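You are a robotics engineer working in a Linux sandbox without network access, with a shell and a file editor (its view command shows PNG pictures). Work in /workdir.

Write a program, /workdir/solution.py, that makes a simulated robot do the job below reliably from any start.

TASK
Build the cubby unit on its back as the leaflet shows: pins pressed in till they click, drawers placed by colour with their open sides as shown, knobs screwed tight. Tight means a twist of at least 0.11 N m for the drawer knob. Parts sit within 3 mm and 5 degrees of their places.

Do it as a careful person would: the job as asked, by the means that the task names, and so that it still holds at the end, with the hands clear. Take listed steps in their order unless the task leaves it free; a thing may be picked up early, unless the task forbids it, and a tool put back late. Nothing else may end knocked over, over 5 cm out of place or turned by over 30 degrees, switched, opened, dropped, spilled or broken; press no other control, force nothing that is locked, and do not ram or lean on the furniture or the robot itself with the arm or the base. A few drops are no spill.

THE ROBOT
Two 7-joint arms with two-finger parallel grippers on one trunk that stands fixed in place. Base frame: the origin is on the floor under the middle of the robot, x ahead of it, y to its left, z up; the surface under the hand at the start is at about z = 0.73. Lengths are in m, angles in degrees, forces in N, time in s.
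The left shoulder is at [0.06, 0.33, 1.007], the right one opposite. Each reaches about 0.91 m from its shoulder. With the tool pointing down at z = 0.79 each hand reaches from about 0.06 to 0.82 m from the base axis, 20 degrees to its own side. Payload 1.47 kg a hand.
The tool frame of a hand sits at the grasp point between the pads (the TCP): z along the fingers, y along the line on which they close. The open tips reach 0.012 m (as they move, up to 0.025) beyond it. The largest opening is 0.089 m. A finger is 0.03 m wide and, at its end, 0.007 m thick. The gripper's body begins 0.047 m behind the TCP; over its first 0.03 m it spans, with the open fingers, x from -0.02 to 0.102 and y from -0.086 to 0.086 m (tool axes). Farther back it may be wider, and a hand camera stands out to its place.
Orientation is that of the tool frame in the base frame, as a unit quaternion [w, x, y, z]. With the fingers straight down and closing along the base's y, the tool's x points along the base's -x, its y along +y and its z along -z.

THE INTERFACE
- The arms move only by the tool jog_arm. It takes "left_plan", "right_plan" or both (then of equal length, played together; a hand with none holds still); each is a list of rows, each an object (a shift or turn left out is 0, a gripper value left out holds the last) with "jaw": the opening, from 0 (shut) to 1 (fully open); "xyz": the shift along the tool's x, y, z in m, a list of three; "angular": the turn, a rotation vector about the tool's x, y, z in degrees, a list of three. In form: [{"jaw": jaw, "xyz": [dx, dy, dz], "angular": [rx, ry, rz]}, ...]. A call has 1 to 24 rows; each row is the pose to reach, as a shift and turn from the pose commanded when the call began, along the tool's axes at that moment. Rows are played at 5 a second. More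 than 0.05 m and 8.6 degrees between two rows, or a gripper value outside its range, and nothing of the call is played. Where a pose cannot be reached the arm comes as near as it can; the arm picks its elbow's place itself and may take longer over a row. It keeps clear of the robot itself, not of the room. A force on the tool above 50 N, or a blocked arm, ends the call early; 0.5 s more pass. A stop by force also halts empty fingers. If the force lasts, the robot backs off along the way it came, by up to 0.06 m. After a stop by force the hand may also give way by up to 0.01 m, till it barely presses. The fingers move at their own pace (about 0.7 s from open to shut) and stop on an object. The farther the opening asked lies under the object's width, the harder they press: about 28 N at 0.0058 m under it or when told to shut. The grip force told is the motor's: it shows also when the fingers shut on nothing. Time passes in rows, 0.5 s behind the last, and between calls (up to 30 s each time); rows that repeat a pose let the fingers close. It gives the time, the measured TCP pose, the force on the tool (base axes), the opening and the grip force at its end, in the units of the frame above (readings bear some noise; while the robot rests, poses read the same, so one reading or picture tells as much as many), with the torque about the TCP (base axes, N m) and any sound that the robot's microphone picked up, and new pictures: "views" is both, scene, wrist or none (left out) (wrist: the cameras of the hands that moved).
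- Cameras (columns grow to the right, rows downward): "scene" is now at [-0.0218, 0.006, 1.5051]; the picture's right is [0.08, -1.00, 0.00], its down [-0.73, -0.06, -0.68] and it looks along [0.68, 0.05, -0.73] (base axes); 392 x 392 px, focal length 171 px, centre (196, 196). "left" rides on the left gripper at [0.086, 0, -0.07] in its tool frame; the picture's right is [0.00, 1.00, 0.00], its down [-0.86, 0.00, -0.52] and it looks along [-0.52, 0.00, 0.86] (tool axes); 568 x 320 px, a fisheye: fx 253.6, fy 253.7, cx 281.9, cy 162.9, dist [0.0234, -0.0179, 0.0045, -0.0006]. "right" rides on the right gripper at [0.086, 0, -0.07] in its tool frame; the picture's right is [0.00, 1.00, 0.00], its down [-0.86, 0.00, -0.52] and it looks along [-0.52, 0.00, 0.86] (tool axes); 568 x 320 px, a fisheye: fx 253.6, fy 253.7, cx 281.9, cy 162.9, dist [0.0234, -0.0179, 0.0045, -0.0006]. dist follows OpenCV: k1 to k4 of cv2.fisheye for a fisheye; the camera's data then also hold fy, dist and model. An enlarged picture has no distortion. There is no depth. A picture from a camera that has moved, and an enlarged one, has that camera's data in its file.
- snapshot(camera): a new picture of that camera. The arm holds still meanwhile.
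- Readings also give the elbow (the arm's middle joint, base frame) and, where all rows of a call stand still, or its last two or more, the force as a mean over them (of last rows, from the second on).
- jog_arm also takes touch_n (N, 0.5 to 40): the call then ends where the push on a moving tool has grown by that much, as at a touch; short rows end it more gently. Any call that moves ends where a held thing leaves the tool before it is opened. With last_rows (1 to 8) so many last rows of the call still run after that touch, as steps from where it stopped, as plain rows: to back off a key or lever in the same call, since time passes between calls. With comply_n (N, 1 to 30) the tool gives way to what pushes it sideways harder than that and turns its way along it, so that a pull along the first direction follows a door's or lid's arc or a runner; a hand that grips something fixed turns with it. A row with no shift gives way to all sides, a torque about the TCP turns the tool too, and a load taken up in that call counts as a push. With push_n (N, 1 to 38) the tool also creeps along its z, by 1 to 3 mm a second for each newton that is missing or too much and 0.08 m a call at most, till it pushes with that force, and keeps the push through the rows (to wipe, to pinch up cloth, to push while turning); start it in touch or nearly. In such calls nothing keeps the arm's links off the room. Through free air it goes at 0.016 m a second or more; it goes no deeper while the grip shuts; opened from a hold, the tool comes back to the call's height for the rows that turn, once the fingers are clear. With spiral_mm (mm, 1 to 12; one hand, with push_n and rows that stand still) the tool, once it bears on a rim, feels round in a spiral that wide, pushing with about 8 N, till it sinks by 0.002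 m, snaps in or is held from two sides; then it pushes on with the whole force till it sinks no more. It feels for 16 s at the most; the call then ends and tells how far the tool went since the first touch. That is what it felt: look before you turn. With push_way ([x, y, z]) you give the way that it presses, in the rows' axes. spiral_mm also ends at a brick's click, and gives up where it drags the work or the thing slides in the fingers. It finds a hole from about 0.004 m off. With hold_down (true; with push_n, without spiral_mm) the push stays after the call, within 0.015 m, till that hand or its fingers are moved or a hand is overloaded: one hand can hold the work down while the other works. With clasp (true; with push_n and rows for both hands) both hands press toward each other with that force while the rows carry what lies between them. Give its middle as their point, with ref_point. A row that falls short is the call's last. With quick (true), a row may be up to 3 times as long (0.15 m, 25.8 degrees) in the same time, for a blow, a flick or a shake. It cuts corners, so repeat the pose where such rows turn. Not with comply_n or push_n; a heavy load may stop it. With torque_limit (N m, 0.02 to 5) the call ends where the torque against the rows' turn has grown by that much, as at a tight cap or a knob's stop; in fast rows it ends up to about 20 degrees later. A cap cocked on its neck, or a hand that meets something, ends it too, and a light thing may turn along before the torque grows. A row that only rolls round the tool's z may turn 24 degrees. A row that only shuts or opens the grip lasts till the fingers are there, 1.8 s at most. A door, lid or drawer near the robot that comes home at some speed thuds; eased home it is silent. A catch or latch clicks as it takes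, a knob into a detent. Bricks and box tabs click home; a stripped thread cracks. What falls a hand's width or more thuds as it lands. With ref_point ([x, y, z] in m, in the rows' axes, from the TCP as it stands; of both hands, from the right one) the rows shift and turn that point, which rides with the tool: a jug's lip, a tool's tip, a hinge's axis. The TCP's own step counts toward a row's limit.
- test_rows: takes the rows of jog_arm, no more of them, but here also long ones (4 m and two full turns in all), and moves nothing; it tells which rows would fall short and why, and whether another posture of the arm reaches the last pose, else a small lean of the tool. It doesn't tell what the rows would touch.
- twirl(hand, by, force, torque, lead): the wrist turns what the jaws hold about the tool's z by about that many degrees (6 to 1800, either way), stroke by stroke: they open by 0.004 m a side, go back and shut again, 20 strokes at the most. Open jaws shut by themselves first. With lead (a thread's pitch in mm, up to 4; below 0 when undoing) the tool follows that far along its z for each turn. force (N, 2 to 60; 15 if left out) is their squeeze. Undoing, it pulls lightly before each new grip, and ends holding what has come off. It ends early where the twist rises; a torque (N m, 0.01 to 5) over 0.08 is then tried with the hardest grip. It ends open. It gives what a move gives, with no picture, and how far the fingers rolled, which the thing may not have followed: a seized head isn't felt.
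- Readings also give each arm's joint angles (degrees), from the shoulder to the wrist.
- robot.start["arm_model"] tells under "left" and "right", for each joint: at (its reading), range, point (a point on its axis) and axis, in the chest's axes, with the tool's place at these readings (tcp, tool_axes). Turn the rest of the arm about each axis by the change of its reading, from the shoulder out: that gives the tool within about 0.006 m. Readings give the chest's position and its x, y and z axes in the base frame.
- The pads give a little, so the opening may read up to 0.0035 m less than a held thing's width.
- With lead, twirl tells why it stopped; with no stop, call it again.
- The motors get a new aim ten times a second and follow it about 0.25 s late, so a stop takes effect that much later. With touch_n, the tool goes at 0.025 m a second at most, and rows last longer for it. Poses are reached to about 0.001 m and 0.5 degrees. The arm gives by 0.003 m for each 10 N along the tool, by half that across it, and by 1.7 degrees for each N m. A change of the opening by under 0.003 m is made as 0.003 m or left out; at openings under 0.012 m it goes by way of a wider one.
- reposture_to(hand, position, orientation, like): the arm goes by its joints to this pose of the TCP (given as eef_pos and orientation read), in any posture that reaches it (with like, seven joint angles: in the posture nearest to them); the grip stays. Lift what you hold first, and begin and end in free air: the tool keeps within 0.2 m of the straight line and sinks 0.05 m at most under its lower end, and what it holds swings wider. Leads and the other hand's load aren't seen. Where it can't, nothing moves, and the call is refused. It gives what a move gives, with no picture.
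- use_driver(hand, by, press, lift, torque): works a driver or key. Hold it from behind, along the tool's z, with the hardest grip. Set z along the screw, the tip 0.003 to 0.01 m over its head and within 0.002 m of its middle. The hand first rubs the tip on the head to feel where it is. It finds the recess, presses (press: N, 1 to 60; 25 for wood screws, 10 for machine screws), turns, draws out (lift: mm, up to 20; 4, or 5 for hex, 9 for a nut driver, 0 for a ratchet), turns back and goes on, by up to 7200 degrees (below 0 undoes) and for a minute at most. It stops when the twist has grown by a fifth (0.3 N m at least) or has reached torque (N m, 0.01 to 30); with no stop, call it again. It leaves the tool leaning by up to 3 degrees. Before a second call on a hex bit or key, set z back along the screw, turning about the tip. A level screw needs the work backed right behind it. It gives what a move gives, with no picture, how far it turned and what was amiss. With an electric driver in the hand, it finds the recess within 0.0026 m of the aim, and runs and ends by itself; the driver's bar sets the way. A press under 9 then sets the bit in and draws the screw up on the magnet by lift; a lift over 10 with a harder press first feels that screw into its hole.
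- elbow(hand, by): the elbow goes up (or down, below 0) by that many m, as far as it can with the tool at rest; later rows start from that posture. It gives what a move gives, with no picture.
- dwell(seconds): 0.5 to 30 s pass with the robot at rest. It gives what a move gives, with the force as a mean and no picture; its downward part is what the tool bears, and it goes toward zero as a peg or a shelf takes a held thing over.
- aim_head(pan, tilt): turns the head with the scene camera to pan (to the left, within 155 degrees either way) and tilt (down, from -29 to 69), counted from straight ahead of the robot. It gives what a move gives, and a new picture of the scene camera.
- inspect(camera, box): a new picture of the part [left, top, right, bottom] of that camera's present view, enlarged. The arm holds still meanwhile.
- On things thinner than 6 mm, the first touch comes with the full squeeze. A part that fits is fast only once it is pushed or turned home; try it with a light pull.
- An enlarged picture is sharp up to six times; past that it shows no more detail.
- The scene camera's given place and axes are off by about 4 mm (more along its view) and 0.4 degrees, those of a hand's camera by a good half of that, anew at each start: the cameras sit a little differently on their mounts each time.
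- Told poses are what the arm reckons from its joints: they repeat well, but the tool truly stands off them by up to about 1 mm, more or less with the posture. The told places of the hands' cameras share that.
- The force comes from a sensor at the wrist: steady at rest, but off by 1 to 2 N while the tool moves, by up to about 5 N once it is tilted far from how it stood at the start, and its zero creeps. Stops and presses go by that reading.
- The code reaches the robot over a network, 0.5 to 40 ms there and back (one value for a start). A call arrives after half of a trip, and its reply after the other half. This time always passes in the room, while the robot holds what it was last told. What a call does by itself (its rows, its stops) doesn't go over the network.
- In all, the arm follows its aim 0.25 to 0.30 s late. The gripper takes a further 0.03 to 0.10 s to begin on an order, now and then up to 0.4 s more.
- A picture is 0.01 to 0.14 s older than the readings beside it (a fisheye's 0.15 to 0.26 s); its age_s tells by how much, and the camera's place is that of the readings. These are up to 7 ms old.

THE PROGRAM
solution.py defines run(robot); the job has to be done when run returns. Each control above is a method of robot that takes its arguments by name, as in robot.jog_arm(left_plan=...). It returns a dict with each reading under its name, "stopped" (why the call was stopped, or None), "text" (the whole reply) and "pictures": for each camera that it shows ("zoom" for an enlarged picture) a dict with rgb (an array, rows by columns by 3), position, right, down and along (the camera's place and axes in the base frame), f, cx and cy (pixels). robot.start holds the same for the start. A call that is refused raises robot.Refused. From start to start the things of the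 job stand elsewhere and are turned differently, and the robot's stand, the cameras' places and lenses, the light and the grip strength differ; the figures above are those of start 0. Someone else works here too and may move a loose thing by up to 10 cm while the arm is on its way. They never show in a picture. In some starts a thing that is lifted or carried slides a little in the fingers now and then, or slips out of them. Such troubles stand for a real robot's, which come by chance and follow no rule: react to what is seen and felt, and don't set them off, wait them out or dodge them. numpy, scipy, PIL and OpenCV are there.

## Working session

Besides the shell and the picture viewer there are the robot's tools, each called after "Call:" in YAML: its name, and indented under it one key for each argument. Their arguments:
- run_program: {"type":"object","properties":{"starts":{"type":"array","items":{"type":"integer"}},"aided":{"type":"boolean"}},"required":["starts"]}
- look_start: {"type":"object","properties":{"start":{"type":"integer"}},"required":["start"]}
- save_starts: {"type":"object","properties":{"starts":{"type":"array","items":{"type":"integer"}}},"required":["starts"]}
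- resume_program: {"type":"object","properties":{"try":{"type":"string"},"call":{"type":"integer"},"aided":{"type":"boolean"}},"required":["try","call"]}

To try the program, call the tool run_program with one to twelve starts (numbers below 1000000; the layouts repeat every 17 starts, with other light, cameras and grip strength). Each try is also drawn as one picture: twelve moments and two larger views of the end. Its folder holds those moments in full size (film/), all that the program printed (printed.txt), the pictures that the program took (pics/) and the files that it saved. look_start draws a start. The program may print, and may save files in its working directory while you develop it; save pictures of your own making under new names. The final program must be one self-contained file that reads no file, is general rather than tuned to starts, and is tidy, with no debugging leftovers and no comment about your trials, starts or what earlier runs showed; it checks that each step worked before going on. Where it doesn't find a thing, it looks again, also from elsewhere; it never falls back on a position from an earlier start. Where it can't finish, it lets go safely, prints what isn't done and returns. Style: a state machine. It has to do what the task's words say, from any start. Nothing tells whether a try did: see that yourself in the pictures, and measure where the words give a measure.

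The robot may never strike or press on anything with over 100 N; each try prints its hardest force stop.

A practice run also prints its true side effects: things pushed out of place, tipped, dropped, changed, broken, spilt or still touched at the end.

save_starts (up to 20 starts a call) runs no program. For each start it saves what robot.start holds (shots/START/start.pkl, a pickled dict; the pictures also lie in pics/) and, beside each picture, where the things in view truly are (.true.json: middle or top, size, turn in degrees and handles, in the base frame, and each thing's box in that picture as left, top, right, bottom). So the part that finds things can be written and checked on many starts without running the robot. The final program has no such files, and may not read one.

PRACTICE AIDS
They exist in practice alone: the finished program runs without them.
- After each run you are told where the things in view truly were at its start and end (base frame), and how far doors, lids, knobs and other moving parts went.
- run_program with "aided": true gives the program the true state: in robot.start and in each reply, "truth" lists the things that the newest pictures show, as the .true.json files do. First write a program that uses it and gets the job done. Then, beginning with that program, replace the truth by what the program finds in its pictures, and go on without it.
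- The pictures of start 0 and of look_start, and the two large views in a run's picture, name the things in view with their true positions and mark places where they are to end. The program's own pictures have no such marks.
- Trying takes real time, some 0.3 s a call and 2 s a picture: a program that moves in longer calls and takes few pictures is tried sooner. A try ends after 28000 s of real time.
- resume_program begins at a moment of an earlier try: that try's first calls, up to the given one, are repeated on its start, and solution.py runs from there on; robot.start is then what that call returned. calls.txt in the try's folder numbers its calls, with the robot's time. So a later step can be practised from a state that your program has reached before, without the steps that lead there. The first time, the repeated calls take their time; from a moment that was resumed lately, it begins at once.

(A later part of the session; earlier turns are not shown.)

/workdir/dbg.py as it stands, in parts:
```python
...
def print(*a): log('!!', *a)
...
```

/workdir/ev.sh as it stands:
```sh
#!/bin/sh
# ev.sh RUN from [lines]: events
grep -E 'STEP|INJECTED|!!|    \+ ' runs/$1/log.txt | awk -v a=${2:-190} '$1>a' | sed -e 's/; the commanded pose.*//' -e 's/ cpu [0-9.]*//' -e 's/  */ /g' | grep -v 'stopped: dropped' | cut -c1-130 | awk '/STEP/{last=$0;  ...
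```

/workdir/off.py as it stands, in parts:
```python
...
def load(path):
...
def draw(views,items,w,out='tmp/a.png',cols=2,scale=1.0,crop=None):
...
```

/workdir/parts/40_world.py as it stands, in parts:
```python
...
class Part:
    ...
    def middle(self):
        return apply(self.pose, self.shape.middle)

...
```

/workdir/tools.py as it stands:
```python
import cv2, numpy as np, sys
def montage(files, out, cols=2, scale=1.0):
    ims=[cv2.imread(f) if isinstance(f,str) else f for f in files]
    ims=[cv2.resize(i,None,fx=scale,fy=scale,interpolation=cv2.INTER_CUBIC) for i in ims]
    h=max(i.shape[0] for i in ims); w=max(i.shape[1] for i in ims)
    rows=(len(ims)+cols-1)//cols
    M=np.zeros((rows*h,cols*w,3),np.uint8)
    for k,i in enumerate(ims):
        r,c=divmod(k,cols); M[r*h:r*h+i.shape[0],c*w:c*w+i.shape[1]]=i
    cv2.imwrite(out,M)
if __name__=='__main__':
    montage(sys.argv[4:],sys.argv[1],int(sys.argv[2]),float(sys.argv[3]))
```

Call:
run_program:
  starts: [72,73,74,75,76,77,78,79,80,81,82,83]
  aided: true

```text
start 72: the program ran to its end; ended at 793 s after 526 calls; force stops 0; side effects: none; picture: runs/033_start72/film.png
truly, at the start (base frame, m): side panel middle [0.39, 0.27, 0.781], turned 0.0 degrees; side panel middle [0.45, 0.27, 0.781], turned 0.0 degrees; shelf board middle [0.51, 0.3, 0.777], turned -90.0 degrees; shelf board middle [0.57, 0.3, 0.777], turned -90.0 degrees; shelf board middle [0.63, 0.3, 0.777], turned -90.0 degrees; divider middle [0.38, 0.095, 0.781], turned 0.0 degrees; divider middle [0.38, 0.0, 0.781], turned 0.0 degrees; divider middle [0.38, -0.095, 0.781], turned 0.0 degrees; small red drawer middle [0.612, -0.342, 0.786], turned -13.0 degrees; small yellow drawer middle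 [0.53, -0.305, 0.786], turned -95.0 degrees; small blue drawer middle [0.601, -0.199, 0.786], turned 20.0 degrees; small green drawer middle [0.506, -0.2, 0.786], turned 110.0 degrees; drawer knob middle [0.417, -0.203, 0.753], turned 107.0 degrees; locking pin middle [0.305, -0.226, 0.754], turned -83.0 degrees; drawer knob middle [0.445, -0.251, 0.753], turned -90.0 degrees; locking pin middle [0.339, -0.248, 0.766], turned 178.0 degrees
truly, at the end (base frame, m): side panel middle [0.54, -0.1, 0.785], turned 90.0 degrees; side panel middle [0.541, 0.1, 0.785], turned -90.0 degrees; shelf board middle [0.605, 0.0, 0.789], turned 90.0 degrees; shelf board middle [0.693, 0.042, 0.745], turned -91.0 degrees; shelf board middle [0.541, 0.0, 0.789], turned 90.0 degrees; divider middle [0.38, 0.095, 0.781], turned 0.0 degrees; divider middle [0.38, 0.0, 0.781], turned 0.0 degrees; divider middle [0.38, -0.095, 0.781], turned 0.0 degrees; small red drawer middle [0.612, -0.342, 0.786], turned -13.0 degrees; small yellow drawer middle [0.53, -0.305, 0.786], turned -95.0 degrees; small blue drawer middle [0.601, -0.199, 0.786], turned 20.0 degrees; small green drawer middle [0.506, -0.2, 0.786], turned 110.0 degrees; drawer knob middle [0.417, -0.203, 0.753], turned 107.0 degrees; locking pin middle [0.305, -0.226, 0.754], turned -83.0 degrees; drawer knob middle [0.445, -0.251, 0.753], turned -90.0 degrees; locking pin middle [0.339, -0.248, 0.766], turned 178.0 degrees
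done 4 troubles 19

start 73: the program ran to its end; ended at 859 s after 612 calls; force stops 0; side effects: none; picture: runs/033_start73/film.png
truly, at the start (base frame, m): side panel middle [0.34, 0.32, 0.781], turned 0.0 degrees; side panel middle [0.4, 0.32, 0.781], turned 0.0 degrees; shelf board middle [0.46, 0.35, 0.777], turned -90.0 degrees; shelf board middle [0.52, 0.35, 0.777], turned -90.0 degrees; shelf board middle [0.58, 0.35, 0.777], turned -90.0 degrees; divider middle [0.33, 0.145, 0.781], turned 0.0 degrees; divider middle [0.33, 0.05, 0.781], turned 0.0 degrees; divider middle [0.33, -0.045, 0.781], turned 0.0 degrees; small red drawer middle [0.565, -0.276, 0.786], turned 99.0 degrees; small yellow drawer middle [0.482, -0.265, 0.786], turned -107.0 degrees; small blue drawer middle [0.595, -0.156, 0.786], turned -72.0 degrees; small green drawer middle [0.484, -0.136, 0.786], turned 147.0 degrees; drawer knob middle [0.42, -0.14, 0.753], turned -114.0 degrees; locking pin middle [0.291, -0.162, 0.766], turned 17.0 degrees; drawer knob middle [0.382, -0.196, 0.753], turned 50.0 degrees; locking pin middle [0.33, -0.193, 0.77], turned -90.0 degrees
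truly, at the end (base frame, m): side panel middle [0.491, 0.15, 0.785], turned 90.0 degrees; side panel middle [0.491, -0.05, 0.785], turned 90.0 degrees; shelf board middle [0.555, 0.05, 0.789], turned -90.0 degrees; shelf board middle [0.491, 0.05, 0.789], turned 90.0 degrees; shelf board middle [0.427, 0.05, 0.789], turned 90.0 degrees; divider middle [0.459, 0.017, 0.785], turned 90.0 degrees; divider middle [0.523, 0.016, 0.785], turned 90.0 degrees; divider middle [0.523, 0.083, 0.785], turned 90.0 degrees; small red drawer middle [0.522, 0.116, 0.798], turned -90.0 degrees; small yellow drawer middle [0.522, 0.049, 0.798], turned -90.0 degrees; small blue drawer middle [0.522, -0.017, 0.798], turned -91.0 degrees; small green drawer middle [0.459, -0.017, 0.798], turned -90.0 degrees; drawer knob middle [0.42, -0.14, 0.753], turned -114.0 degrees; locking pin middle [0.555, 0.15, 0.812], turned 107.0 degrees; drawer knob middle [0.382, -0.196, 0.753], turned 50.0 degrees; locking pin middle [0.555, -0.05, 0.812], turned 30.0 degrees
done 16 troubles 2

start 74: the program ran to its end; ended at 1773 s after 1523 calls; force stops 1, the hardest at 60 N; side effects: none; picture: runs/033_start74/film.png
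truly, at the start (base frame, m): side panel middle [0.34, 0.17, 0.781], turned 0.0 degrees; side panel middle [0.4, 0.17, 0.781], turned 0.0 degrees; shelf board middle [0.46, 0.2, 0.777], turned -90.0 degrees; shelf board middle [0.52, 0.2, 0.777], turned -90.0 degrees; shelf board middle [0.58, 0.2, 0.777], turned -90.0 degrees; divider middle [0.33, -0.005, 0.781], turned 0.0 degrees; divider middle [0.33, -0.1, 0.781], turned 0.0 degrees; divider middle [0.33, -0.195, 0.781], turned 0.0 degrees; small red drawer middle [0.607, -0.401, 0.786], turned -56.0 degrees; small yellow drawer middle [0.48, -0.405, 0.786], turned -95.0 degrees; small blue drawer middle [0.57, -0.315, 0.786], turned -100.0 degrees; small green drawer middle [0.499, -0.305, 0.786], turned 83.0 degrees; drawer knob middle [0.42, -0.271, 0.753], turned -26.0 degrees; locking pin middle [0.294, -0.245, 0.766], turned -58.0 degrees; drawer knob middle [0.421, -0.373, 0.753], turned 2.0 degrees; locking pin middle [0.281, -0.365, 0.766], turned -91.0 degrees
truly, at the end (base frame, m): side panel middle [0.492, -0.001, 0.785], turned 90.0 degrees; side panel middle [0.49, -0.201, 0.785], turned -90.0 degrees; shelf board middle [0.555, -0.102, 0.789], turned 90.0 degrees; shelf board middle [0.52, 0.204, 0.777], turned -90.0 degrees; shelf board middle [0.375, 0.3, 0.777], turned 89.0 degrees; divider middle [0.33, -0.005, 0.781], turned 0.0 degrees; divider middle [0.33, -0.1, 0.781], turned 0.0 degrees; divider middle [0.33, -0.195, 0.781], turned 0.0 degrees; small red drawer middle [0.607, -0.401, 0.786], turned -56.0 degrees; small yellow drawer middle [0.48, -0.405, 0.786], turned -95.0 degrees; small blue drawer middle [0.57, -0.315, 0.786], turned -100.0 degrees; small green drawer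 middle [0.499, -0.305, 0.786], turned 83.0 degrees; drawer knob middle [0.42, -0.271, 0.753], turned -27.0 degrees; locking pin middle [0.294, -0.245, 0.766], turned -59.0 degrees; drawer knob middle [0.421, -0.373, 0.753], turned 2.0 degrees; locking pin middle [0.281, -0.365, 0.766], turned -91.0 degrees
done 2 troubles 32

start 75: the program ran to its end; ended at 1313 s after 914 calls; force stops 0; side effects: none; picture: runs/033_start75/film.png
truly, at the start (base frame, m): side panel middle [0.29, 0.27, 0.781], turned 0.0 degrees; side panel middle [0.35, 0.27, 0.781], turned 0.0 degrees; shelf board middle [0.41, 0.3, 0.777], turned -90.0 degrees; shelf board middle [0.47, 0.3, 0.777], turned -90.0 degrees; shelf board middle [0.53, 0.3, 0.777], turned -90.0 degrees; divider middle [0.28, 0.095, 0.781], turned 0.0 degrees; divider middle [0.28, 0.0, 0.781], turned 0.0 degrees; divider middle [0.28, -0.095, 0.781], turned 0.0 degrees; small red drawer middle [0.556, -0.326, 0.786], turned 20.0 degrees; small yellow drawer middle [0.43, -0.305, 0.786], turned -95.0 degrees; small blue drawer middle [0.537, -0.198, 0.786], turned 82.0 degrees; small green drawer middle [0.43, -0.215, 0.786], turned -82.0 degrees; drawer knob middle [0.374, -0.153, 0.753], turned -12.0 degrees; locking pin middle [0.28, -0.161, 0.766], turned 176.0 degrees; drawer knob middle [0.366, -0.236, 0.753], turned 56.0 degrees; locking pin middle [0.209, -0.236, 0.745], turned -80.0 degrees
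truly, at the end (base frame, m): side panel middle [0.441, -0.099, 0.785], turned 90.0 degrees; side panel middle [0.441, 0.101, 0.785], turned 90.0 degrees; shelf board middle [0.505, 0.001, 0.789], turned -90.0 degrees; shelf board middle [0.377, 0.001, 0.789], turned -90.0 degrees; shelf board middle [0.441, 0.001, 0.789], turned -90.0 degrees; divider middle [0.473, -0.032, 0.785], turned 90.0 degrees; divider middle [0.473, 0.034, 0.785], turned -90.0 degrees; divider middle [0.409, -0.033, 0.785], turned -90.0 degrees; small red drawer middle [0.472, 0.067, 0.798], turned -90.0 degrees; small yellow drawer middle [0.473, 0.001, 0.798], turned -90.0 degrees; small blue drawer middle [0.472, -0.066, 0.798], turned -90.0 degrees; small green drawer middle [0.409, -0.066, 0.798], turned -90.0 degrees; drawer knob middle [0.301, 0.043, 0.753], turned -12.0 degrees; locking pin middle [0.505, -0.099, 0.812], turned 176.0 degrees; drawer knob middle [0.366, -0.236, 0.753], turned 56.0 degrees; locking pin middle [0.377, -0.099, 0.812], turned 34.0 degrees
done 16 troubles 8

start 76: the program ran to its end; ended at 945 s after 649 calls; force stops 0; side effects: none; picture: runs/033_start76/film.png
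truly, at the start (base frame, m): side panel middle [0.34, 0.32, 0.781], turned 0.0 degrees; side panel middle [0.4, 0.32, 0.781], turned 0.0 degrees; shelf board middle [0.46, 0.35, 0.777], turned -90.0 degrees; shelf board middle [0.52, 0.35, 0.777], turned -90.0 degrees; shelf board middle [0.58, 0.35, 0.777], turned -90.0 degrees; divider middle [0.33, 0.145, 0.781], turned 0.0 degrees; divider middle [0.33, 0.05, 0.781], turned 0.0 degrees; divider middle [0.33, -0.045, 0.781], turned 0.0 degrees; small red drawer middle [0.699, -0.239, 0.756], turned 132.0 degrees; small yellow drawer middle [0.538, -0.304, 0.786], turned 65.0 degrees; small blue drawer middle [0.57, -0.165, 0.786], turned -100.0 degrees; small green drawer middle [0.491, -0.123, 0.786], turned 35.0 degrees; drawer knob middle [0.392, -0.127, 0.753], turned -4.0 degrees; locking pin middle [0.345, -0.122, 0.766], turned 92.0 degrees; drawer knob middle [0.445, -0.196, 0.753], turned -21.0 degrees; locking pin middle [0.283, -0.176, 0.766], turned 119.0 degrees
truly, at the end (base frame, m): side panel middle [0.491, -0.05, 0.785], turned 90.0 degrees; side panel middle [0.491, 0.15, 0.785], turned 90.0 degrees; shelf board middle [0.426, 0.05, 0.789], turned -90.0 degrees; shelf board middle [0.555, 0.05, 0.789], turned 90.0 degrees; shelf board middle [0.491, 0.05, 0.789], turned 90.0 degrees; divider middle [0.458, 0.016, 0.785], turned 90.0 degrees; divider middle [0.523, 0.083, 0.785], turned 90.0 degrees; divider middle [0.523, 0.016, 0.785], turned 90.0 degrees; small red drawer middle [0.523, 0.117, 0.798], turned -89.0 degrees; small yellow drawer middle [0.522, 0.051, 0.798], turned -90.0 degrees; small blue drawer middle [0.523, -0.018, 0.798], turned -90.0 degrees; small green drawer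 middle [0.459, -0.017, 0.798], turned -89.0 degrees; drawer knob middle [0.392, -0.127, 0.753], turned -4.0 degrees; locking pin middle [0.427, 0.15, 0.812], turned 62.0 degrees; drawer knob middle [0.445, -0.196, 0.753], turned -21.0 degrees; locking pin middle [0.555, 0.15, 0.812], turned 119.0 degrees
done 16 troubles 3

start 77: the program ran to its end; ended at 1052 s after 748 calls; force stops 0; side effects: none; picture: runs/033_start77/film.png
truly, at the start (base frame, m): side panel middle [0.34, 0.17, 0.781], turned 0.0 degrees; side panel middle [0.4, 0.17, 0.781], turned 0.0 degrees; shelf board middle [0.46, 0.2, 0.777], turned -90.0 degrees; shelf board middle [0.52, 0.2, 0.777], turned -90.0 degrees; shelf board middle [0.58, 0.2, 0.777], turned -90.0 degrees; divider middle [0.33, -0.005, 0.781], turned 0.0 degrees; divider middle [0.33, -0.1, 0.781], turned 0.0 degrees; divider middle [0.33, -0.195, 0.781], turned 0.0 degrees; small red drawer middle [0.584, -0.435, 0.786], turned 150.0 degrees; small yellow drawer middle [0.479, -0.477, 0.786], turned -66.0 degrees; small blue drawer middle [0.57, -0.315, 0.786], turned -100.0 degrees; small green drawer middle [0.48, -0.315, 0.786], turned -82.0 degrees; drawer knob middle [0.395, -0.295, 0.753], turned -90.0 degrees; locking pin middle [0.302, -0.265, 0.766], turned -56.0 degrees; drawer knob middle [0.395, -0.351, 0.753], turned -90.0 degrees; locking pin middle [0.271, -0.353, 0.766], turned 10.0 degrees
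truly, at the end (base frame, m): side panel middle [0.49, 0.0, 0.785], turned 90.0 degrees; side panel middle [0.491, -0.2, 0.785], turned -90.0 degrees; shelf board middle [0.427, -0.099, 0.789], turned -90.0 degrees; shelf board middle [0.49, -0.099, 0.789], turned -90.0 degrees; shelf board middle [0.555, -0.1, 0.789], turned -90.0 degrees; divider middle [0.523, -0.133, 0.785], turned -90.0 degrees; divider middle [0.523, -0.066, 0.785], turned -90.0 degrees; divider middle [0.459, -0.133, 0.785], turned -90.0 degrees; small red drawer middle [0.522, -0.033, 0.798], turned -89.0 degrees; small yellow drawer middle [0.522, -0.099, 0.798], turned -90.0 degrees; small blue drawer middle [0.523, -0.166, 0.798], turned -90.0 degrees; small green drawer middle [0.458, -0.165, 0.798], turned -90.0 degrees; drawer knob middle [0.395, -0.295, 0.753], turned -90.0 degrees; locking pin middle [0.426, 0.0, 0.812], turned 4.0 degrees; drawer knob middle [0.395, -0.351, 0.753], turned -90.0 degrees; locking pin middle [0.555, -0.2, 0.812], turned -80.0 degrees
done 16 troubles 6

start 78: the program ran to its end; ended at 1223 s after 849 calls; force stops 0; side effects: none; picture: runs/033_start78/film.png
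truly, at the start (base frame, m): side panel middle [0.44, 0.22, 0.781], turned 0.0 degrees; side panel middle [0.5, 0.22, 0.781], turned 0.0 degrees; shelf board middle [0.56, 0.25, 0.777], turned -90.0 degrees; shelf board middle [0.62, 0.25, 0.777], turned -90.0 degrees; shelf board middle [0.68, 0.25, 0.777], turned -90.0 degrees; divider middle [0.43, 0.045, 0.781], turned 0.0 degrees; divider middle [0.43, -0.05, 0.781], turned 0.0 degrees; divider middle [0.43, -0.145, 0.781], turned 0.0 degrees; small red drawer middle [0.677, -0.384, 0.786], turned 18.0 degrees; small yellow drawer middle [0.562, -0.394, 0.786], turned 83.0 degrees; small blue drawer middle [0.706, -0.232, 0.786], turned 16.0 degrees; small green drawer middle [0.549, -0.257, 0.786], turned 177.0 degrees; drawer knob middle [0.469, -0.163, 0.753], turned -62.0 degrees; locking pin middle [0.399, -0.153, 0.766], turned -155.0 degrees; drawer knob middle [0.47, -0.32, 0.753], turned -93.0 degrees; locking pin middle [0.408, -0.287, 0.766], turned 24.0 degrees
truly, at the end (base frame, m): side panel middle [0.591, -0.149, 0.785], turned -90.0 degrees; side panel middle [0.591, 0.051, 0.785], turned 90.0 degrees; shelf board middle [0.527, -0.049, 0.789], turned 90.0 degrees; shelf board middle [0.591, -0.049, 0.789], turned 90.0 degrees; shelf board middle [0.655, -0.049, 0.789], turned -90.0 degrees; divider middle [0.623, -0.082, 0.785], turned -90.0 degrees; divider middle [0.559, -0.082, 0.785], turned -90.0 degrees; divider middle [0.623, -0.015, 0.793], turned -90.0 degrees; small red drawer middle [0.623, 0.018, 0.798], turned -90.0 degrees; small yellow drawer middle [0.622, -0.047, 0.798], turned -90.0 degrees; small blue drawer middle [0.623, -0.115, 0.798], turned -90.0 degrees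; small green drawer middle [0.559, -0.116, 0.798], turned -90.0 degrees; drawer knob middle [0.469, -0.163, 0.753], turned -62.0 degrees; locking pin middle [0.527, 0.051, 0.812], turned -155.0 degrees; drawer knob middle [0.47, -0.32, 0.753], turned -93.0 degrees; locking pin middle [0.527, -0.149, 0.812], turned 24.0 degrees
done 16 troubles 10

start 79: the program ran to its end; ended at 797 s after 531 calls; force stops 0; side effects: none; picture: runs/033_start79/film.png
truly, at the start (base frame, m): side panel middle [0.44, 0.27, 0.781], turned 0.0 degrees; side panel middle [0.5, 0.27, 0.781], turned 0.0 degrees; shelf board middle [0.56, 0.3, 0.777], turned -90.0 degrees; shelf board middle [0.62, 0.3, 0.777], turned -90.0 degrees; shelf board middle [0.68, 0.3, 0.777], turned -90.0 degrees; divider middle [0.43, 0.095, 0.781], turned 0.0 degrees; divider middle [0.43, 0.0, 0.781], turned 0.0 degrees; divider middle [0.43, -0.095, 0.781], turned 0.0 degrees; small red drawer middle [0.799, -0.304, 0.756], turned -123.0 degrees; small yellow drawer middle [0.567, -0.305, 0.786], turned 106.0 degrees; small blue drawer middle [0.634, -0.172, 0.786], turned -70.0 degrees; small green drawer middle [0.553, -0.218, 0.786], turned -106.0 degrees; drawer knob middle [0.495, -0.195, 0.753], turned -90.0 degrees; locking pin middle [0.457, -0.183, 0.766], turned -157.0 degrees; drawer knob middle [0.495, -0.251, 0.753], turned -90.0 degrees; locking pin middle [0.43, -0.243, 0.77], turned -90.0 degrees
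truly, at the end (base frame, m): side panel middle [0.591, 0.1, 0.785], turned -90.0 degrees; side panel middle [0.591, -0.1, 0.785], turned 90.0 degrees; shelf board middle [0.655, 0.0, 0.789], turned 90.0 degrees; shelf board middle [0.656, 0.3, 0.775], turned -90.0 degrees; shelf board middle [0.682, 0.3, 0.777], turned -90.0 degrees; divider middle [0.432, 0.159, 0.767], turned -1.0 degrees; divider middle [0.428, 0.034, 0.767], turned 5.0 degrees; divider middle [0.43, -0.095, 0.781], turned 0.0 degrees; small red drawer middle [0.799, -0.304, 0.756], turned -123.0 degrees; small yellow drawer middle [0.567, -0.305, 0.786], turned 106.0 degrees; small blue drawer middle [0.634, -0.172, 0.786], turned -70.0 degrees; small green drawer middle [0.553, -0.218, 0.786], turned -106.0 degrees; drawer knob middle [0.495, -0.195, 0.753], turned -90.0 degrees; locking pin middle [0.457, -0.183, 0.766], turned -157.0 degrees; drawer knob middle [0.495, -0.251, 0.753], turned -90.0 degrees; locking pin middle [0.43, -0.243, 0.77], turned -90.0 degrees
done 3 troubles 20

start 80: the program ran to its end; ended at 1221 s after 841 calls; force stops 0; side effects: none; picture: runs/033_start80/film.png
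truly, at the start (base frame, m): side panel middle [0.39, 0.22, 0.781], turned 0.0 degrees; side panel middle [0.45, 0.22, 0.781], turned 0.0 degrees; shelf board middle [0.51, 0.25, 0.777], turned -90.0 degrees; shelf board middle [0.57, 0.25, 0.777], turned -90.0 degrees; shelf board middle [0.63, 0.25, 0.777], turned -90.0 degrees; divider middle [0.38, 0.045, 0.781], turned 0.0 degrees; divider middle [0.38, -0.05, 0.781], turned 0.0 degrees; divider middle [0.38, -0.145, 0.781], turned 0.0 degrees; small red drawer middle [0.603, -0.363, 0.786], turned -178.0 degrees; small yellow drawer middle [0.53, -0.355, 0.786], turned -95.0 degrees; small blue drawer middle [0.619, -0.214, 0.786], turned 2.0 degrees; small green drawer middle [0.536, -0.244, 0.786], turned -146.0 degrees; drawer knob middle [0.445, -0.245, 0.753], turned -90.0 degrees; locking pin middle [0.428, -0.175, 0.766], turned 177.0 degrees; drawer knob middle [0.459, -0.283, 0.753], turned 83.0 degrees; locking pin middle [0.344, -0.303, 0.766], turned -121.0 degrees
truly, at the end (base frame, m): side panel middle [0.541, 0.051, 0.785], turned 90.0 degrees; side panel middle [0.541, -0.149, 0.785], turned 90.0 degrees; shelf board middle [0.477, -0.049, 0.789], turned 90.0 degrees; shelf board middle [0.541, -0.049, 0.789], turned -90.0 degrees; shelf board middle [0.605, -0.049, 0.789], turned 90.0 degrees; divider middle [0.509, -0.082, 0.785], turned 90.0 degrees; divider middle [0.573, -0.016, 0.785], turned 90.0 degrees; divider middle [0.573, -0.083, 0.785], turned -90.0 degrees; small red drawer middle [0.572, 0.017, 0.798], turned -90.0 degrees; small yellow drawer middle [0.574, -0.05, 0.798], turned -91.0 degrees; small blue drawer middle [0.573, -0.116, 0.798], turned -90.0 degrees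; small green drawer middle [0.509, -0.116, 0.798], turned -89.0 degrees; drawer knob middle [0.445, -0.245, 0.753], turned -90.0 degrees; locking pin middle [0.605, -0.149, 0.812], turned -94.0 degrees; drawer knob middle [0.459, -0.283, 0.753], turned 83.0 degrees; locking pin middle [0.477, 0.051, 0.812], turned -32.0 degrees
done 16 troubles 9

start 81: the program ran to its end; ended at 1058 s after 735 calls; force stops 0; side effects: none; picture: runs/033_start81/film.png
truly, at the start (base frame, m): side panel middle [0.44, 0.22, 0.781], turned 0.0 degrees; side panel middle [0.5, 0.22, 0.781], turned 0.0 degrees; shelf board middle [0.56, 0.25, 0.777], turned -90.0 degrees; shelf board middle [0.62, 0.25, 0.777], turned -90.0 degrees; shelf board middle [0.68, 0.25, 0.777], turned -90.0 degrees; divider middle [0.43, 0.045, 0.781], turned 0.0 degrees; divider middle [0.43, -0.05, 0.781], turned 0.0 degrees; divider middle [0.43, -0.145, 0.781], turned 0.0 degrees; small red drawer middle [0.655, -0.372, 0.786], turned 7.0 degrees; small yellow drawer middle [0.58, -0.355, 0.786], turned -95.0 degrees; small blue drawer middle [0.691, -0.259, 0.786], turned 119.0 degrees; small green drawer middle [0.58, -0.265, 0.786], turned -82.0 degrees; drawer knob middle [0.508, -0.216, 0.753], turned -75.0 degrees; locking pin middle [0.446, -0.212, 0.766], turned 99.0 degrees; drawer knob middle [0.516, -0.303, 0.753], turned 0.0 degrees; locking pin middle [0.364, -0.273, 0.766], turned -1.0 degrees
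truly, at the end (base frame, m): side panel middle [0.591, -0.15, 0.785], turned -90.0 degrees; side panel middle [0.591, 0.05, 0.785], turned 90.0 degrees; shelf board middle [0.655, -0.05, 0.789], turned 90.0 degrees; shelf board middle [0.527, -0.049, 0.789], turned -90.0 degrees; shelf board middle [0.591, -0.05, 0.789], turned -90.0 degrees; divider middle [0.623, -0.083, 0.785], turned -90.0 degrees; divider middle [0.623, -0.016, 0.785], turned -90.0 degrees; divider middle [0.559, -0.083, 0.785], turned -90.0 degrees; small red drawer middle [0.624, 0.018, 0.798], turned -90.0 degrees; small yellow drawer middle [0.623, -0.051, 0.798], turned -90.0 degrees; small blue drawer middle [0.622, -0.116, 0.798], turned -90.0 degrees; small green drawer middle [0.559, -0.116, 0.798], turned -91.0 degrees; drawer knob middle [0.508, -0.216, 0.753], turned -75.0 degrees; locking pin middle [0.527, -0.149, 0.812], turned 99.0 degrees; drawer knob middle [0.516, -0.303, 0.753], turned 0.0 degrees; locking pin middle [0.655, -0.15, 0.812], turned 149.0 degrees
done 16 troubles 6

start 82: the program ran to its end; ended at 961 s after 676 calls; force stops 0; side effects: none; picture: runs/033_start82/film.png
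truly, at the start (base frame, m): side panel middle [0.44, 0.22, 0.781], turned 0.0 degrees; side panel middle [0.5, 0.22, 0.781], turned 0.0 degrees; shelf board middle [0.56, 0.25, 0.777], turned -90.0 degrees; shelf board middle [0.62, 0.25, 0.777], turned -90.0 degrees; shelf board middle [0.68, 0.25, 0.777], turned -90.0 degrees; divider middle [0.43, 0.045, 0.781], turned 0.0 degrees; divider middle [0.43, -0.05, 0.781], turned 0.0 degrees; divider middle [0.43, -0.145, 0.781], turned 0.0 degrees; small red drawer middle [0.784, -0.398, 0.756], turned -28.0 degrees; small yellow drawer middle [0.564, -0.345, 0.786], turned -130.0 degrees; small blue drawer middle [0.656, -0.257, 0.786], turned -127.0 degrees; small green drawer middle [0.577, -0.234, 0.786], turned 4.0 degrees; drawer knob middle [0.462, -0.255, 0.753], turned 58.0 degrees; locking pin middle [0.397, -0.214, 0.766], turned -99.0 degrees; drawer knob middle [0.495, -0.301, 0.753], turned -90.0 degrees; locking pin middle [0.383, -0.3, 0.766], turned 2.0 degrees
truly, at the end (base frame, m): side panel middle [0.591, 0.05, 0.785], turned 90.0 degrees; side panel middle [0.591, -0.15, 0.785], turned -90.0 degrees; shelf board middle [0.527, -0.05, 0.789], turned -90.0 degrees; shelf board middle [0.591, -0.05, 0.789], turned -90.0 degrees; shelf board middle [0.655, -0.05, 0.789], turned -90.0 degrees; divider middle [0.623, -0.084, 0.785], turned -90.0 degrees; divider middle [0.559, -0.083, 0.785], turned -90.0 degrees; divider middle [0.623, -0.017, 0.785], turned -90.0 degrees; small red drawer middle [0.622, 0.016, 0.798], turned -90.0 degrees; small yellow drawer middle [0.624, -0.05, 0.798], turned -91.0 degrees; small blue drawer middle [0.623, -0.117, 0.798], turned -89.0 degrees; small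 green drawer middle [0.559, -0.117, 0.798], turned -91.0 degrees; drawer knob middle [0.462, -0.255, 0.753], turned 58.0 degrees; locking pin middle [0.527, 0.05, 0.812], turned -99.0 degrees; drawer knob middle [0.495, -0.301, 0.753], turned -90.0 degrees; locking pin middle [0.655, 0.05, 0.812], turned 92.0 degrees
done 16 troubles 3

start 83: the program ran to its end; ended at 891 s after 592 calls; force stops 0; side effects: none; picture: runs/033_start83/film.png
truly, at the start (base frame, m): side panel middle [0.44, 0.22, 0.781], turned 0.0 degrees; side panel middle [0.5, 0.22, 0.781], turned 0.0 degrees; shelf board middle [0.56, 0.25, 0.777], turned -90.0 degrees; shelf board middle [0.62, 0.25, 0.777], turned -90.0 degrees; shelf board middle [0.68, 0.25, 0.777], turned -90.0 degrees; divider middle [0.43, 0.045, 0.781], turned 0.0 degrees; divider middle [0.43, -0.05, 0.781], turned 0.0 degrees; divider middle [0.43, -0.145, 0.781], turned 0.0 degrees; small red drawer middle [0.716, -0.364, 0.786], turned 179.0 degrees; small yellow drawer middle [0.59, -0.397, 0.786], turned 14.0 degrees; small blue drawer middle [0.678, -0.251, 0.786], turned -2.0 degrees; small green drawer middle [0.558, -0.255, 0.786], turned 102.0 degrees; drawer knob middle [0.495, -0.245, 0.753], turned -90.0 degrees; locking pin middle [0.385, -0.233, 0.766], turned -46.0 degrees; drawer knob middle [0.495, -0.301, 0.753], turned -90.0 degrees; locking pin middle [0.378, -0.294, 0.766], turned -54.0 degrees
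truly, at the end (base frame, m): side panel middle [0.591, -0.15, 0.785], turned -90.0 degrees; side panel middle [0.591, 0.05, 0.785], turned 90.0 degrees; shelf board middle [0.591, -0.05, 0.789], turned 90.0 degrees; shelf board middle [0.527, -0.05, 0.789], turned -90.0 degrees; shelf board middle [0.655, -0.05, 0.789], turned -90.0 degrees; divider middle [0.623, -0.016, 0.785], turned -90.0 degrees; divider middle [0.558, -0.083, 0.785], turned -90.0 degrees; divider middle [0.623, -0.083, 0.785], turned -90.0 degrees; small red drawer middle [0.623, 0.017, 0.798], turned -91.0 degrees; small yellow drawer middle [0.624, -0.049, 0.798], turned -90.0 degrees; small blue drawer middle [0.622, -0.116, 0.798], turned -90.0 degrees; small green drawer middle [0.559, -0.116, 0.798], turned -90.0 degrees; drawer knob middle [0.495, -0.245, 0.753], turned -90.0 degrees; locking pin middle [0.655, 0.05, 0.812], turned 14.0 degrees; drawer knob middle [0.495, -0.301, 0.753], turned -90.0 degrees; locking pin middle [0.655, -0.15, 0.812], turned 36.0 degrees
done 16 troubles 2
```

```bash
cd /workdir; grep -c INJECTED runs/033*/log.txt | tr '\n' ' '; for s in 72 79; do echo "== $s"; ./ev.sh 033_start$s 170 16; done; echo == 74;  ./ev.sh 033_start74 170 44
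```

```text
runs/033_start72/log.txt:3 runs/033_start73/log.txt:1 runs/033_start74/log.txt:2 runs/033_start75/log.txt:7 runs/033_start76/log.txt:3 runs/033_start77/log.txt:6 runs/033_start78/log.txt:6 runs/033_start79/log.txt:4 runs/033_start80/log.txt:9 runs/033_start81/log.txt:5 runs/033_start82/log.txt:3 runs/033_start83/log.txt:1 == 72
 182.1 + divider 0.63 [-159. 94.6 66. ] y-89 t0.0 ERR[0.7 0.7 0.1] ty0.0 tt0
 182.1 + divider 0.62 [-159. -95.5 66. ] y-90 t0.0 ERR[0.8 0.6 0.1] ty0.0 tt0
 182.1 + divider 0.59 [-159. -0.3 66. ] y-90 t0.0 ERR[0.8 0.8 0.1] ty0.0 tt0
 211.6 STEP 1 side panel left [-88.9 270.2 65.9] y90 t0.0 lean 0 roll -81 g [ 0. 0. -15.1] w12 FIT 0.0
 229.4 INJECTED DROP at [-44.7 184.5 137.7] y-45 t179.9
 242.9 + side panel 0.46 [-131.6 178.9 12.3] y-57 t91.5 ERR[-2.8 -1.6 1.4] ty-90.0 tt92
 296.7 STEP 2 shelf board left [ 29.6 298. 57.8] y90 t0.0 lean 0 roll -87 g [ 0. 0. -15.1] w12 FIT 0.0
 320.4 INJECTED DROP at [ 64.8 0.5 155.6] y-90 t179.9
 334.3 + shelf board 0.60 [119.3 40.4 -0.3] y-91 t77.3 ERR[0.7 0.8 1.1] ty-91.0 tt75
 367.9 STEP 3 shelf board left [ 88.7 299.6 57.8] y90 t0.0 lean 0 roll -87 g [ 0. 0. -15.1] w12 FIT 0.0
 388.0 INJECTED DROP at [ -0.3 0.2 154.9] y-90 t179.7
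 401.0 + shelf board 0.64 [-34.4 174.6 45.8] y80 t93.4 ERR[0.2 0.7 1.1] ty-100.0 tt94
 401.0 STEP 3 shelf board left [-34.4 174.6 45.8] y80 t93.4 lean 10 roll -92 g [ 60.3 -13.8 -35. ] w70 HAND_OVER 11.5
 453.2 !! CHOOSE: there is no shelf board that a hand can take
 480.7 + shelf board 0.57 [118.9 43.3 -0.1] y-90 t76.4 ERR[0.2 0.8 0.9] ty-91.0 tt75
 480.7 !! CHOOSE: there is no shelf board that a hand can take
== 79
 178.0 + divider 0.62 [-159.8 -95. 66. ] y-90 t0.0 ERR[-0.4 -0.9 -0.1] ty0.0 tt0
 178.0 + divider 0.61 [-159.7 -0. 66. ] y-90 t0.0 ERR[-0.6 -0.9 -0.1] ty0.0 tt0
 178.0 + divider 0.61 [-159.8 95.2 66. ] y-89 t0.0 ERR[-1.1 -0.7 -0.1] ty0.0 tt0
 178.0 STEP 0 side panel left [-148.9 270.1 66.1] y90 t0.0 lean 0 roll -86 g [ 35. 0. -15.1] w12 FIT 0.4
 196.0 INJECTED DROP at [-138.7 271.3 152.8] y-83 t179.7
 208.3 + side panel 0.62 [-93.4 284.5 44.2] y92 t62.9 ERR[-0.2 -0.4 2. ] ty-20.0 tt63
 235.3 STEP 1 side panel left [-92.9 285.7 44.2] y91 t62.9 lean 30 roll 108 g [-64. 14.3 -35. ] w70 HAND_OVER 12.1
 248.8 !! PICK: the side panel is not where it was
 272.0 + side panel 0.50 [-84.3 276.3 16.1] y90 t90.4 ERR[ 0.4 -0.6 0.2] ty-84.0 tt90
 272.0 STEP 1 side panel left [-84.3 276.3 16.1] y90 t90.4 lean 0 roll 89 g [ 64. 14.3 -35. ] w70 HAND_OVER 12.0
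 292.6 INJECTED DROP at [-83.9 53.4 291.3] y21 t142.4
 309.7 + divider 0.63 [-156.5 199. 13.6] y-42 t90.0 ERR[-1. -1. 0.4] ty-1.0 tt90
 309.7 + divider 0.60 [-164.7 74.3 13.5] y138 t90.0 ERR[-0.9 -0.6 0.4] ty5.0 tt90
 309.7 + side panel 0.46 [-53.6 95.1 14.5] y77 t77.3 ERR[ 3.4 -1.7 1.7] ty0.0 tt77
 356.7 STEP 2 shelf board left [ 31.8 300.3 58.1] y90 t0.0 lean 0 roll -87 g [ 0. 0. -15.1] w12 FIT 1.1
 382.4 INJECTED DROP at [ 30.4 299.2 144.8] y-90 t179.7
== 74
 173.5 + divider 0.59 [-159.4 95.6 66. ] y-89 t0.0 ERR[-0.2 0.3 -0. ] ty0.0 tt0
 173.5 + divider 0.58 [-159.5 -94.7 66. ] y90 t0.0 ERR[ 0.3 -0. -0. ] ty0.0 tt0
 173.5 + divider 0.57 [-159.4 0.5 66. ] y90 t0.0 ERR[ 0.1 0.2 -0. ] ty0.0 tt0
 205.8 STEP 1 side panel left [-149. 270. 66.] y-90 t0.0 lean 0 roll -60 g [ 0. 0. -15.1] w12 FIT 0.0
 227.1 INJECTED DROP at [-149.6 271.1 138.2] y-90 t179.9
 239.0 + side panel 0.58 [-149.4 271.4 66. ] y90 t0.0 ERR[ 0.2 -0. -0. ] ty1.0 tt0
 265.6 STEP 2 shelf board left [-29.9 300.5 58. ] y-90 t0.0 lean 0 roll 108 g [ 0. 0. -15.1] w12 FIT 0.4
 284.7 INJECTED DROP at [ 5.2 187.1 139.1] y22 t179.7
 300.3 + shelf board 0.68 [ -5.6 238.3 14.5] y-103 t90.6 ERR[0. 0.3 0.8] ty-103.0 tt91
 300.3 STEP 2 shelf board left [ -5.6 238.3 14.5] y-103 t90.6 lean 18 roll 119 g [ 67.7 -13.8 -35. ] w70 HAND_OVER 11.4
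 378.3 !! FASTEN: the shelf board did not go home
 396.1 + side panel 0.53 [ 2. 177.1 6.1] y-1 t90.2 ERR[-0.7 0.7 0.1] ty-90.0 tt90
 396.1 STEP 1 side panel left [ 2. 177.1 6.1] y-1 t90.2 lean 0 roll 37 g [-64. -14.3 -35. ] w70 HAND_OVER 11.7
 427.9 !! HAND_OVER: the other hand missed the part
 444.7 !! HAND_OVER: the other hand missed the part
 463.4 !! HAND_OVER: the other hand missed the part
 479.8 !! HAND_OVER: the other hand missed the part
 497.0 !! HAND_OVER: the other hand missed the part
 513.7 !! HAND_OVER: the other hand missed the part
 530.7 !! HAND_OVER: the other hand missed the part
 564.6 !! FIT: the right hand fell short
 579.6 !! FIT: the right hand fell short
 600.2 !! FIT: the right hand was stopped: stopped in row 2 (right hand): the force on the tool passed its limit at 60 N (the read
 608.3 !! FIT: the right hand fell short
 647.3 !! FASTEN: the shelf board did not go home
 661.7 + shelf board 0.53 [177.2 3.6 -7.5] y-86 t108.9 ERR[0.1 0.7 0.8] ty93.0 tt111
 661.7 !! CHOOSE: there is no side panel that a hand can take
 815.1 + side panel 0.53 [202.9 -90.5 56.4] y-168 t113.1 ERR[ 3.9 1.1 -1.9] ty-86.0 tt113
 815.1 STEP 0 side panel right [202.9 -90.5 56.4] y-168 t113.1 lean 8 roll -10 g [-53.1 0. -46.4] w12 HAND_OVER 14.5
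 852.5 !! FIT: the side panel is no longer held
 876.2 + side panel 0.42 [ -26.6 -109.3 75.8] y11 t19.0 ERR[ 0.5 -1. 0.9] ty-80.0 tt19
 876.2 STEP 0 side panel right [ -26.6 -109.3 75.8] y11 t19.0 lean 19 roll 4 g [ 0. 0. -15.1] w12 FIT 0.1
 890.7 !! FIT: the side panel is no longer held
 908.1 + side panel 0.41 [ -7.9 -106.3 75.8] y-0 t19.8 ERR[-0.5 -0.4 1.2] ty-91.0 tt20
 908.1 STEP 0 side panel right [ -7.9 -106.3 75.8] y-0 t19.8 lean 20 roll -7 g [ 0. 0. -15.1] w12 FIT 0.1
 937.8 !! FIT: the side panel is no longer held
 961.9 + side panel 0.41 [ 2.7 -106.4 78. ] y-0 t11.6 ERR[0.6 0.2 0.9] ty-91.0 tt11
 985.2 STEP 2 shelf board left [ 88.1 303. 58. ] y-90 t0.0 lean 0 roll 104 g [ 0. 0. -15.1] w12 FIT 0.4
1055.0 !! FIT: the shelf board does not go in
1112.2 !! FIT: the shelf board does not go in
1171.6 !! FIT: the shelf board does not go in
1228.5 !! FIT: the shelf board does not go in
1285.1 !! FIT: the shelf board does not go in
1344.1 !! FIT: the shelf board does not go in
```

```bash
cd /workdir && awk '$1>300 && $1<450' runs/033_start74/log.txt | grep -v test_rows | sed -e 's/  */ /g' | cut -c1-170 | head -60
```

```text
 300.3 update [49, 50, 51, 52] [ -9. 233.4 20. ] y-0 t0.0 cpu 3 missing {}
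 300.3 + shelf board 0.68 [ -5.6 238.3 14.5] y-103 t90.6 ERR[0. 0.3 0.8] ty-103.0 tt91
 300.3 STEP 2 shelf board left [ -5.6 238.3 14.5] y-103 t90.6 lean 18 roll 119 g [ 67.7 -13.8 -35. ] w70 HAND_OVER 11.4 cpu 1.3
 300.3 PICK #209
 307.4 confirm shelf board [53] True 0.67>0.66 d [-0.1 -0.2 0.3] rot 0.0 [ -5.7 238.2 14.7] y-103 t90.6 ERR[-0.1 0.2 1.1] ty-103.0 tt91
 315.3 leg HAND_OVER [-40.4 82.5 356.3] y153 t30.0 11.4
 315.3 HAND_OVER #218
 319.3 confirm shelf board [54, 55] True 0.58>0.62 d [-1.4 -0.2 0. ] rot 0.1 [-41.9 82.5 356.6] y154 t30.2 ERR[-0.4 1.2 0.3] ty154.0 tt30
 322.9 confirm shelf board [56, 57] True 0.67>0.68 d [0.2 0. 0.1] rot 0.0 [-41.7 82.6 356.7] y153 t30.2 ERR[-0.2 0.2 0.5] ty154.0 tt30
 330.0 leg FIT [64. 0. 70.] y90 t0.0 0.0
 330.0 FIT #231
 339.1 align [-0.7 -0.4] -0.09 aside [-1.1 -0.4 -0.5] eye [195. 223. 255.]
 339.1 confirm shelf board [58, 59] True 0.51>0.54 d [ 0.1 -0. 1.2] rot 0.1 [ 65.6 0.6 170.8] y91 t0.3 ERR[0.7 0.8 0.7] ty91.0 tt0
 344.7 #241 jog_arm {'touch_n': 12} stopped in row 17 (right hand): touch [] tcp [64.1 1.7 93.6] w11.9
 346.8 align [-0.1 0. ] 0.06 aside [-0.5 0.5 -0.4] eye [195. 226. 255.]
 346.8 confirm shelf board [60, 61] True 0.52>0.52 d [0.1 0.1 0.1] rot 0.1 [ 63.8 1.6 145.7] y90 t3.1 ERR[-0.3 0.8 -1.3] ty90.0 tt4
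 349.0 align [0.7 0.2] -0.02 aside [ 0.1 0.9 -0.4] eye [196. 226. 255.]
 349.0 confirm shelf board [62, 63] True 0.55>0.56 d [-0.2 0.5 0.3] rot 0.3 [ 63.3 0.2 177.2] y90 t0.4 ERR[ 0.1 1.3 -0.9] ty90.0 tt1
 357.4 #250 jog_arm {'touch_n': 12} stopped in row 6 (right hand): touch [] tcp [65.1 -2.1 63. ] w11.9
 359.4 FASTEN #252
 367.6 #257 jog_arm {'touch_n': 28} stopped in row 14 (right hand): touch [] tcp [ 69.7 -0.1 101.7] w0.0
 378.3 !! FASTEN: the shelf board did not go home
 378.3 RECOVER #264
 378.3 SURVEY #264
 396.1 confirm side panel [64, 65, 66, 67] False 0.22>0.22 d [0. 0. 0.] rot 0.0 [ -0. 100. 70.] y-0 t0.0 
 396.1 confirm shelf board [64, 65, 66, 67] True 0.45>0.54 d [-0.6 -2.7 -1.1] rot 2.0 [64.2 -3. 76.7] y90 t1.9 ERR[-1. 0.1 0.7] ty90.0 tt3
 396.1 update [64, 65, 66, 67] [64.9 -0.2 20. ] y-0 t0.0 cpu 2 missing {}
 396.1 + side panel 0.53 [ 2. 177.1 6.1] y-1 t90.2 ERR[-0.7 0.7 0.1] ty-90.0 tt90
 396.1 STEP 1 side panel left [ 2. 177.1 6.1] y-1 t90.2 lean 0 roll 37 g [-64. -14.3 -35. ] w70 HAND_OVER 11.7 cpu 2.0
 396.1 PICK #277
 403.6 confirm side panel [68] True 0.50>0.55 d [0.1 0.9 0.2] rot 0.0 [ 2.1 178. 6.2] y-1 t90.1 ERR[-0.6 1.6 0.3] ty-90.0 tt90
 412.0 leg HAND_OVER [-14.1 84.8 343.6] y-136 t60.0 11.7
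 412.0 HAND_OVER #286
 417.2 confirm side panel [69, 70] True 0.13>0.13 d [-0.5 0.6 1.1] rot 0.0 [-15.9 85.5 344.6] y-137 t59.8 
 421.1 confirm side panel [71, 72] False 0.11>0.11 d [0. 0. 0.] rot 0.0 [-15.9 85.5 344.6] y-137 t59.8 
 427.9 !! HAND_OVER: the other hand missed the part
 427.9 RECOVER #300
 428.7 leg HAND_OVER [-14.1 84.8 343.6] y-136 t60.0 11.7
 428.7 HAND_OVER #301
 434.2 confirm side panel [73, 74] True 0.12>0.12 d [-1.1 0.1 1.4] rot 0.0 [-15. 84.8 345. ] y-137 t59.8 
 437.9 confirm side panel [75, 76] False 0.11>0.11 d [0. 0. 0.] rot 0.0 [-15. 84.8 345. ] y-137 t59.8 
 444.7 !! HAND_OVER: the other hand missed the part
 444.7 RECOVER #316
 445.4 leg HAND_OVER [-14.1 84.8 343.6] y-136 t60.0 11.7
 445.4 HAND_OVER #317
```

```bash
cd /workdir && python3 - <<'EOF'
from off import *
from tools import montage
L=[]
for f in ('c068','c069','c071'):
    w,views,d=load('runs/033_start74/%s.pkl'%f); p=w.parts[d['part']]
    draw(views,[(p.shape,p.pose)],w,out='tmp/%s.png'%f,cols=len(views),scale=.6)
    L.append(cv2.imread('tmp/%s.png'%f))
    print([ (t['centre'],t['yaw'],t['tilt']) for v in views for t in v.truth if 'side' in t['name']], p.middle.round(3).tolist())
cv2.imwrite('tmp/a.png',np.hstack(L))
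EOF
```

```text
[([0.492, 0.038, 0.76], -90.0, 90), ([0.491, -0.202, 0.785], -90.0, 2)] [0.491, 0.042, 0.76]
[([0.463, -0.017, 1.038], -8.0, 59), ([0.491, -0.2, 0.785], -90.0, 1), ([0.463, -0.017, 1.038], -8.0, 59), ([0.491, -0.2, 0.785], -90.0, 1)] [0.449, 0.0, 1.08]
[([0.463, -0.017, 1.038], -8.0, 59), ([0.491, -0.2, 0.785], -90.0, 1), ([0.463, -0.017, 1.038], -8.0, 59), ([0.491, -0.2, 0.785], -90.0, 1)] [0.448, 0.001, 1.081]
```

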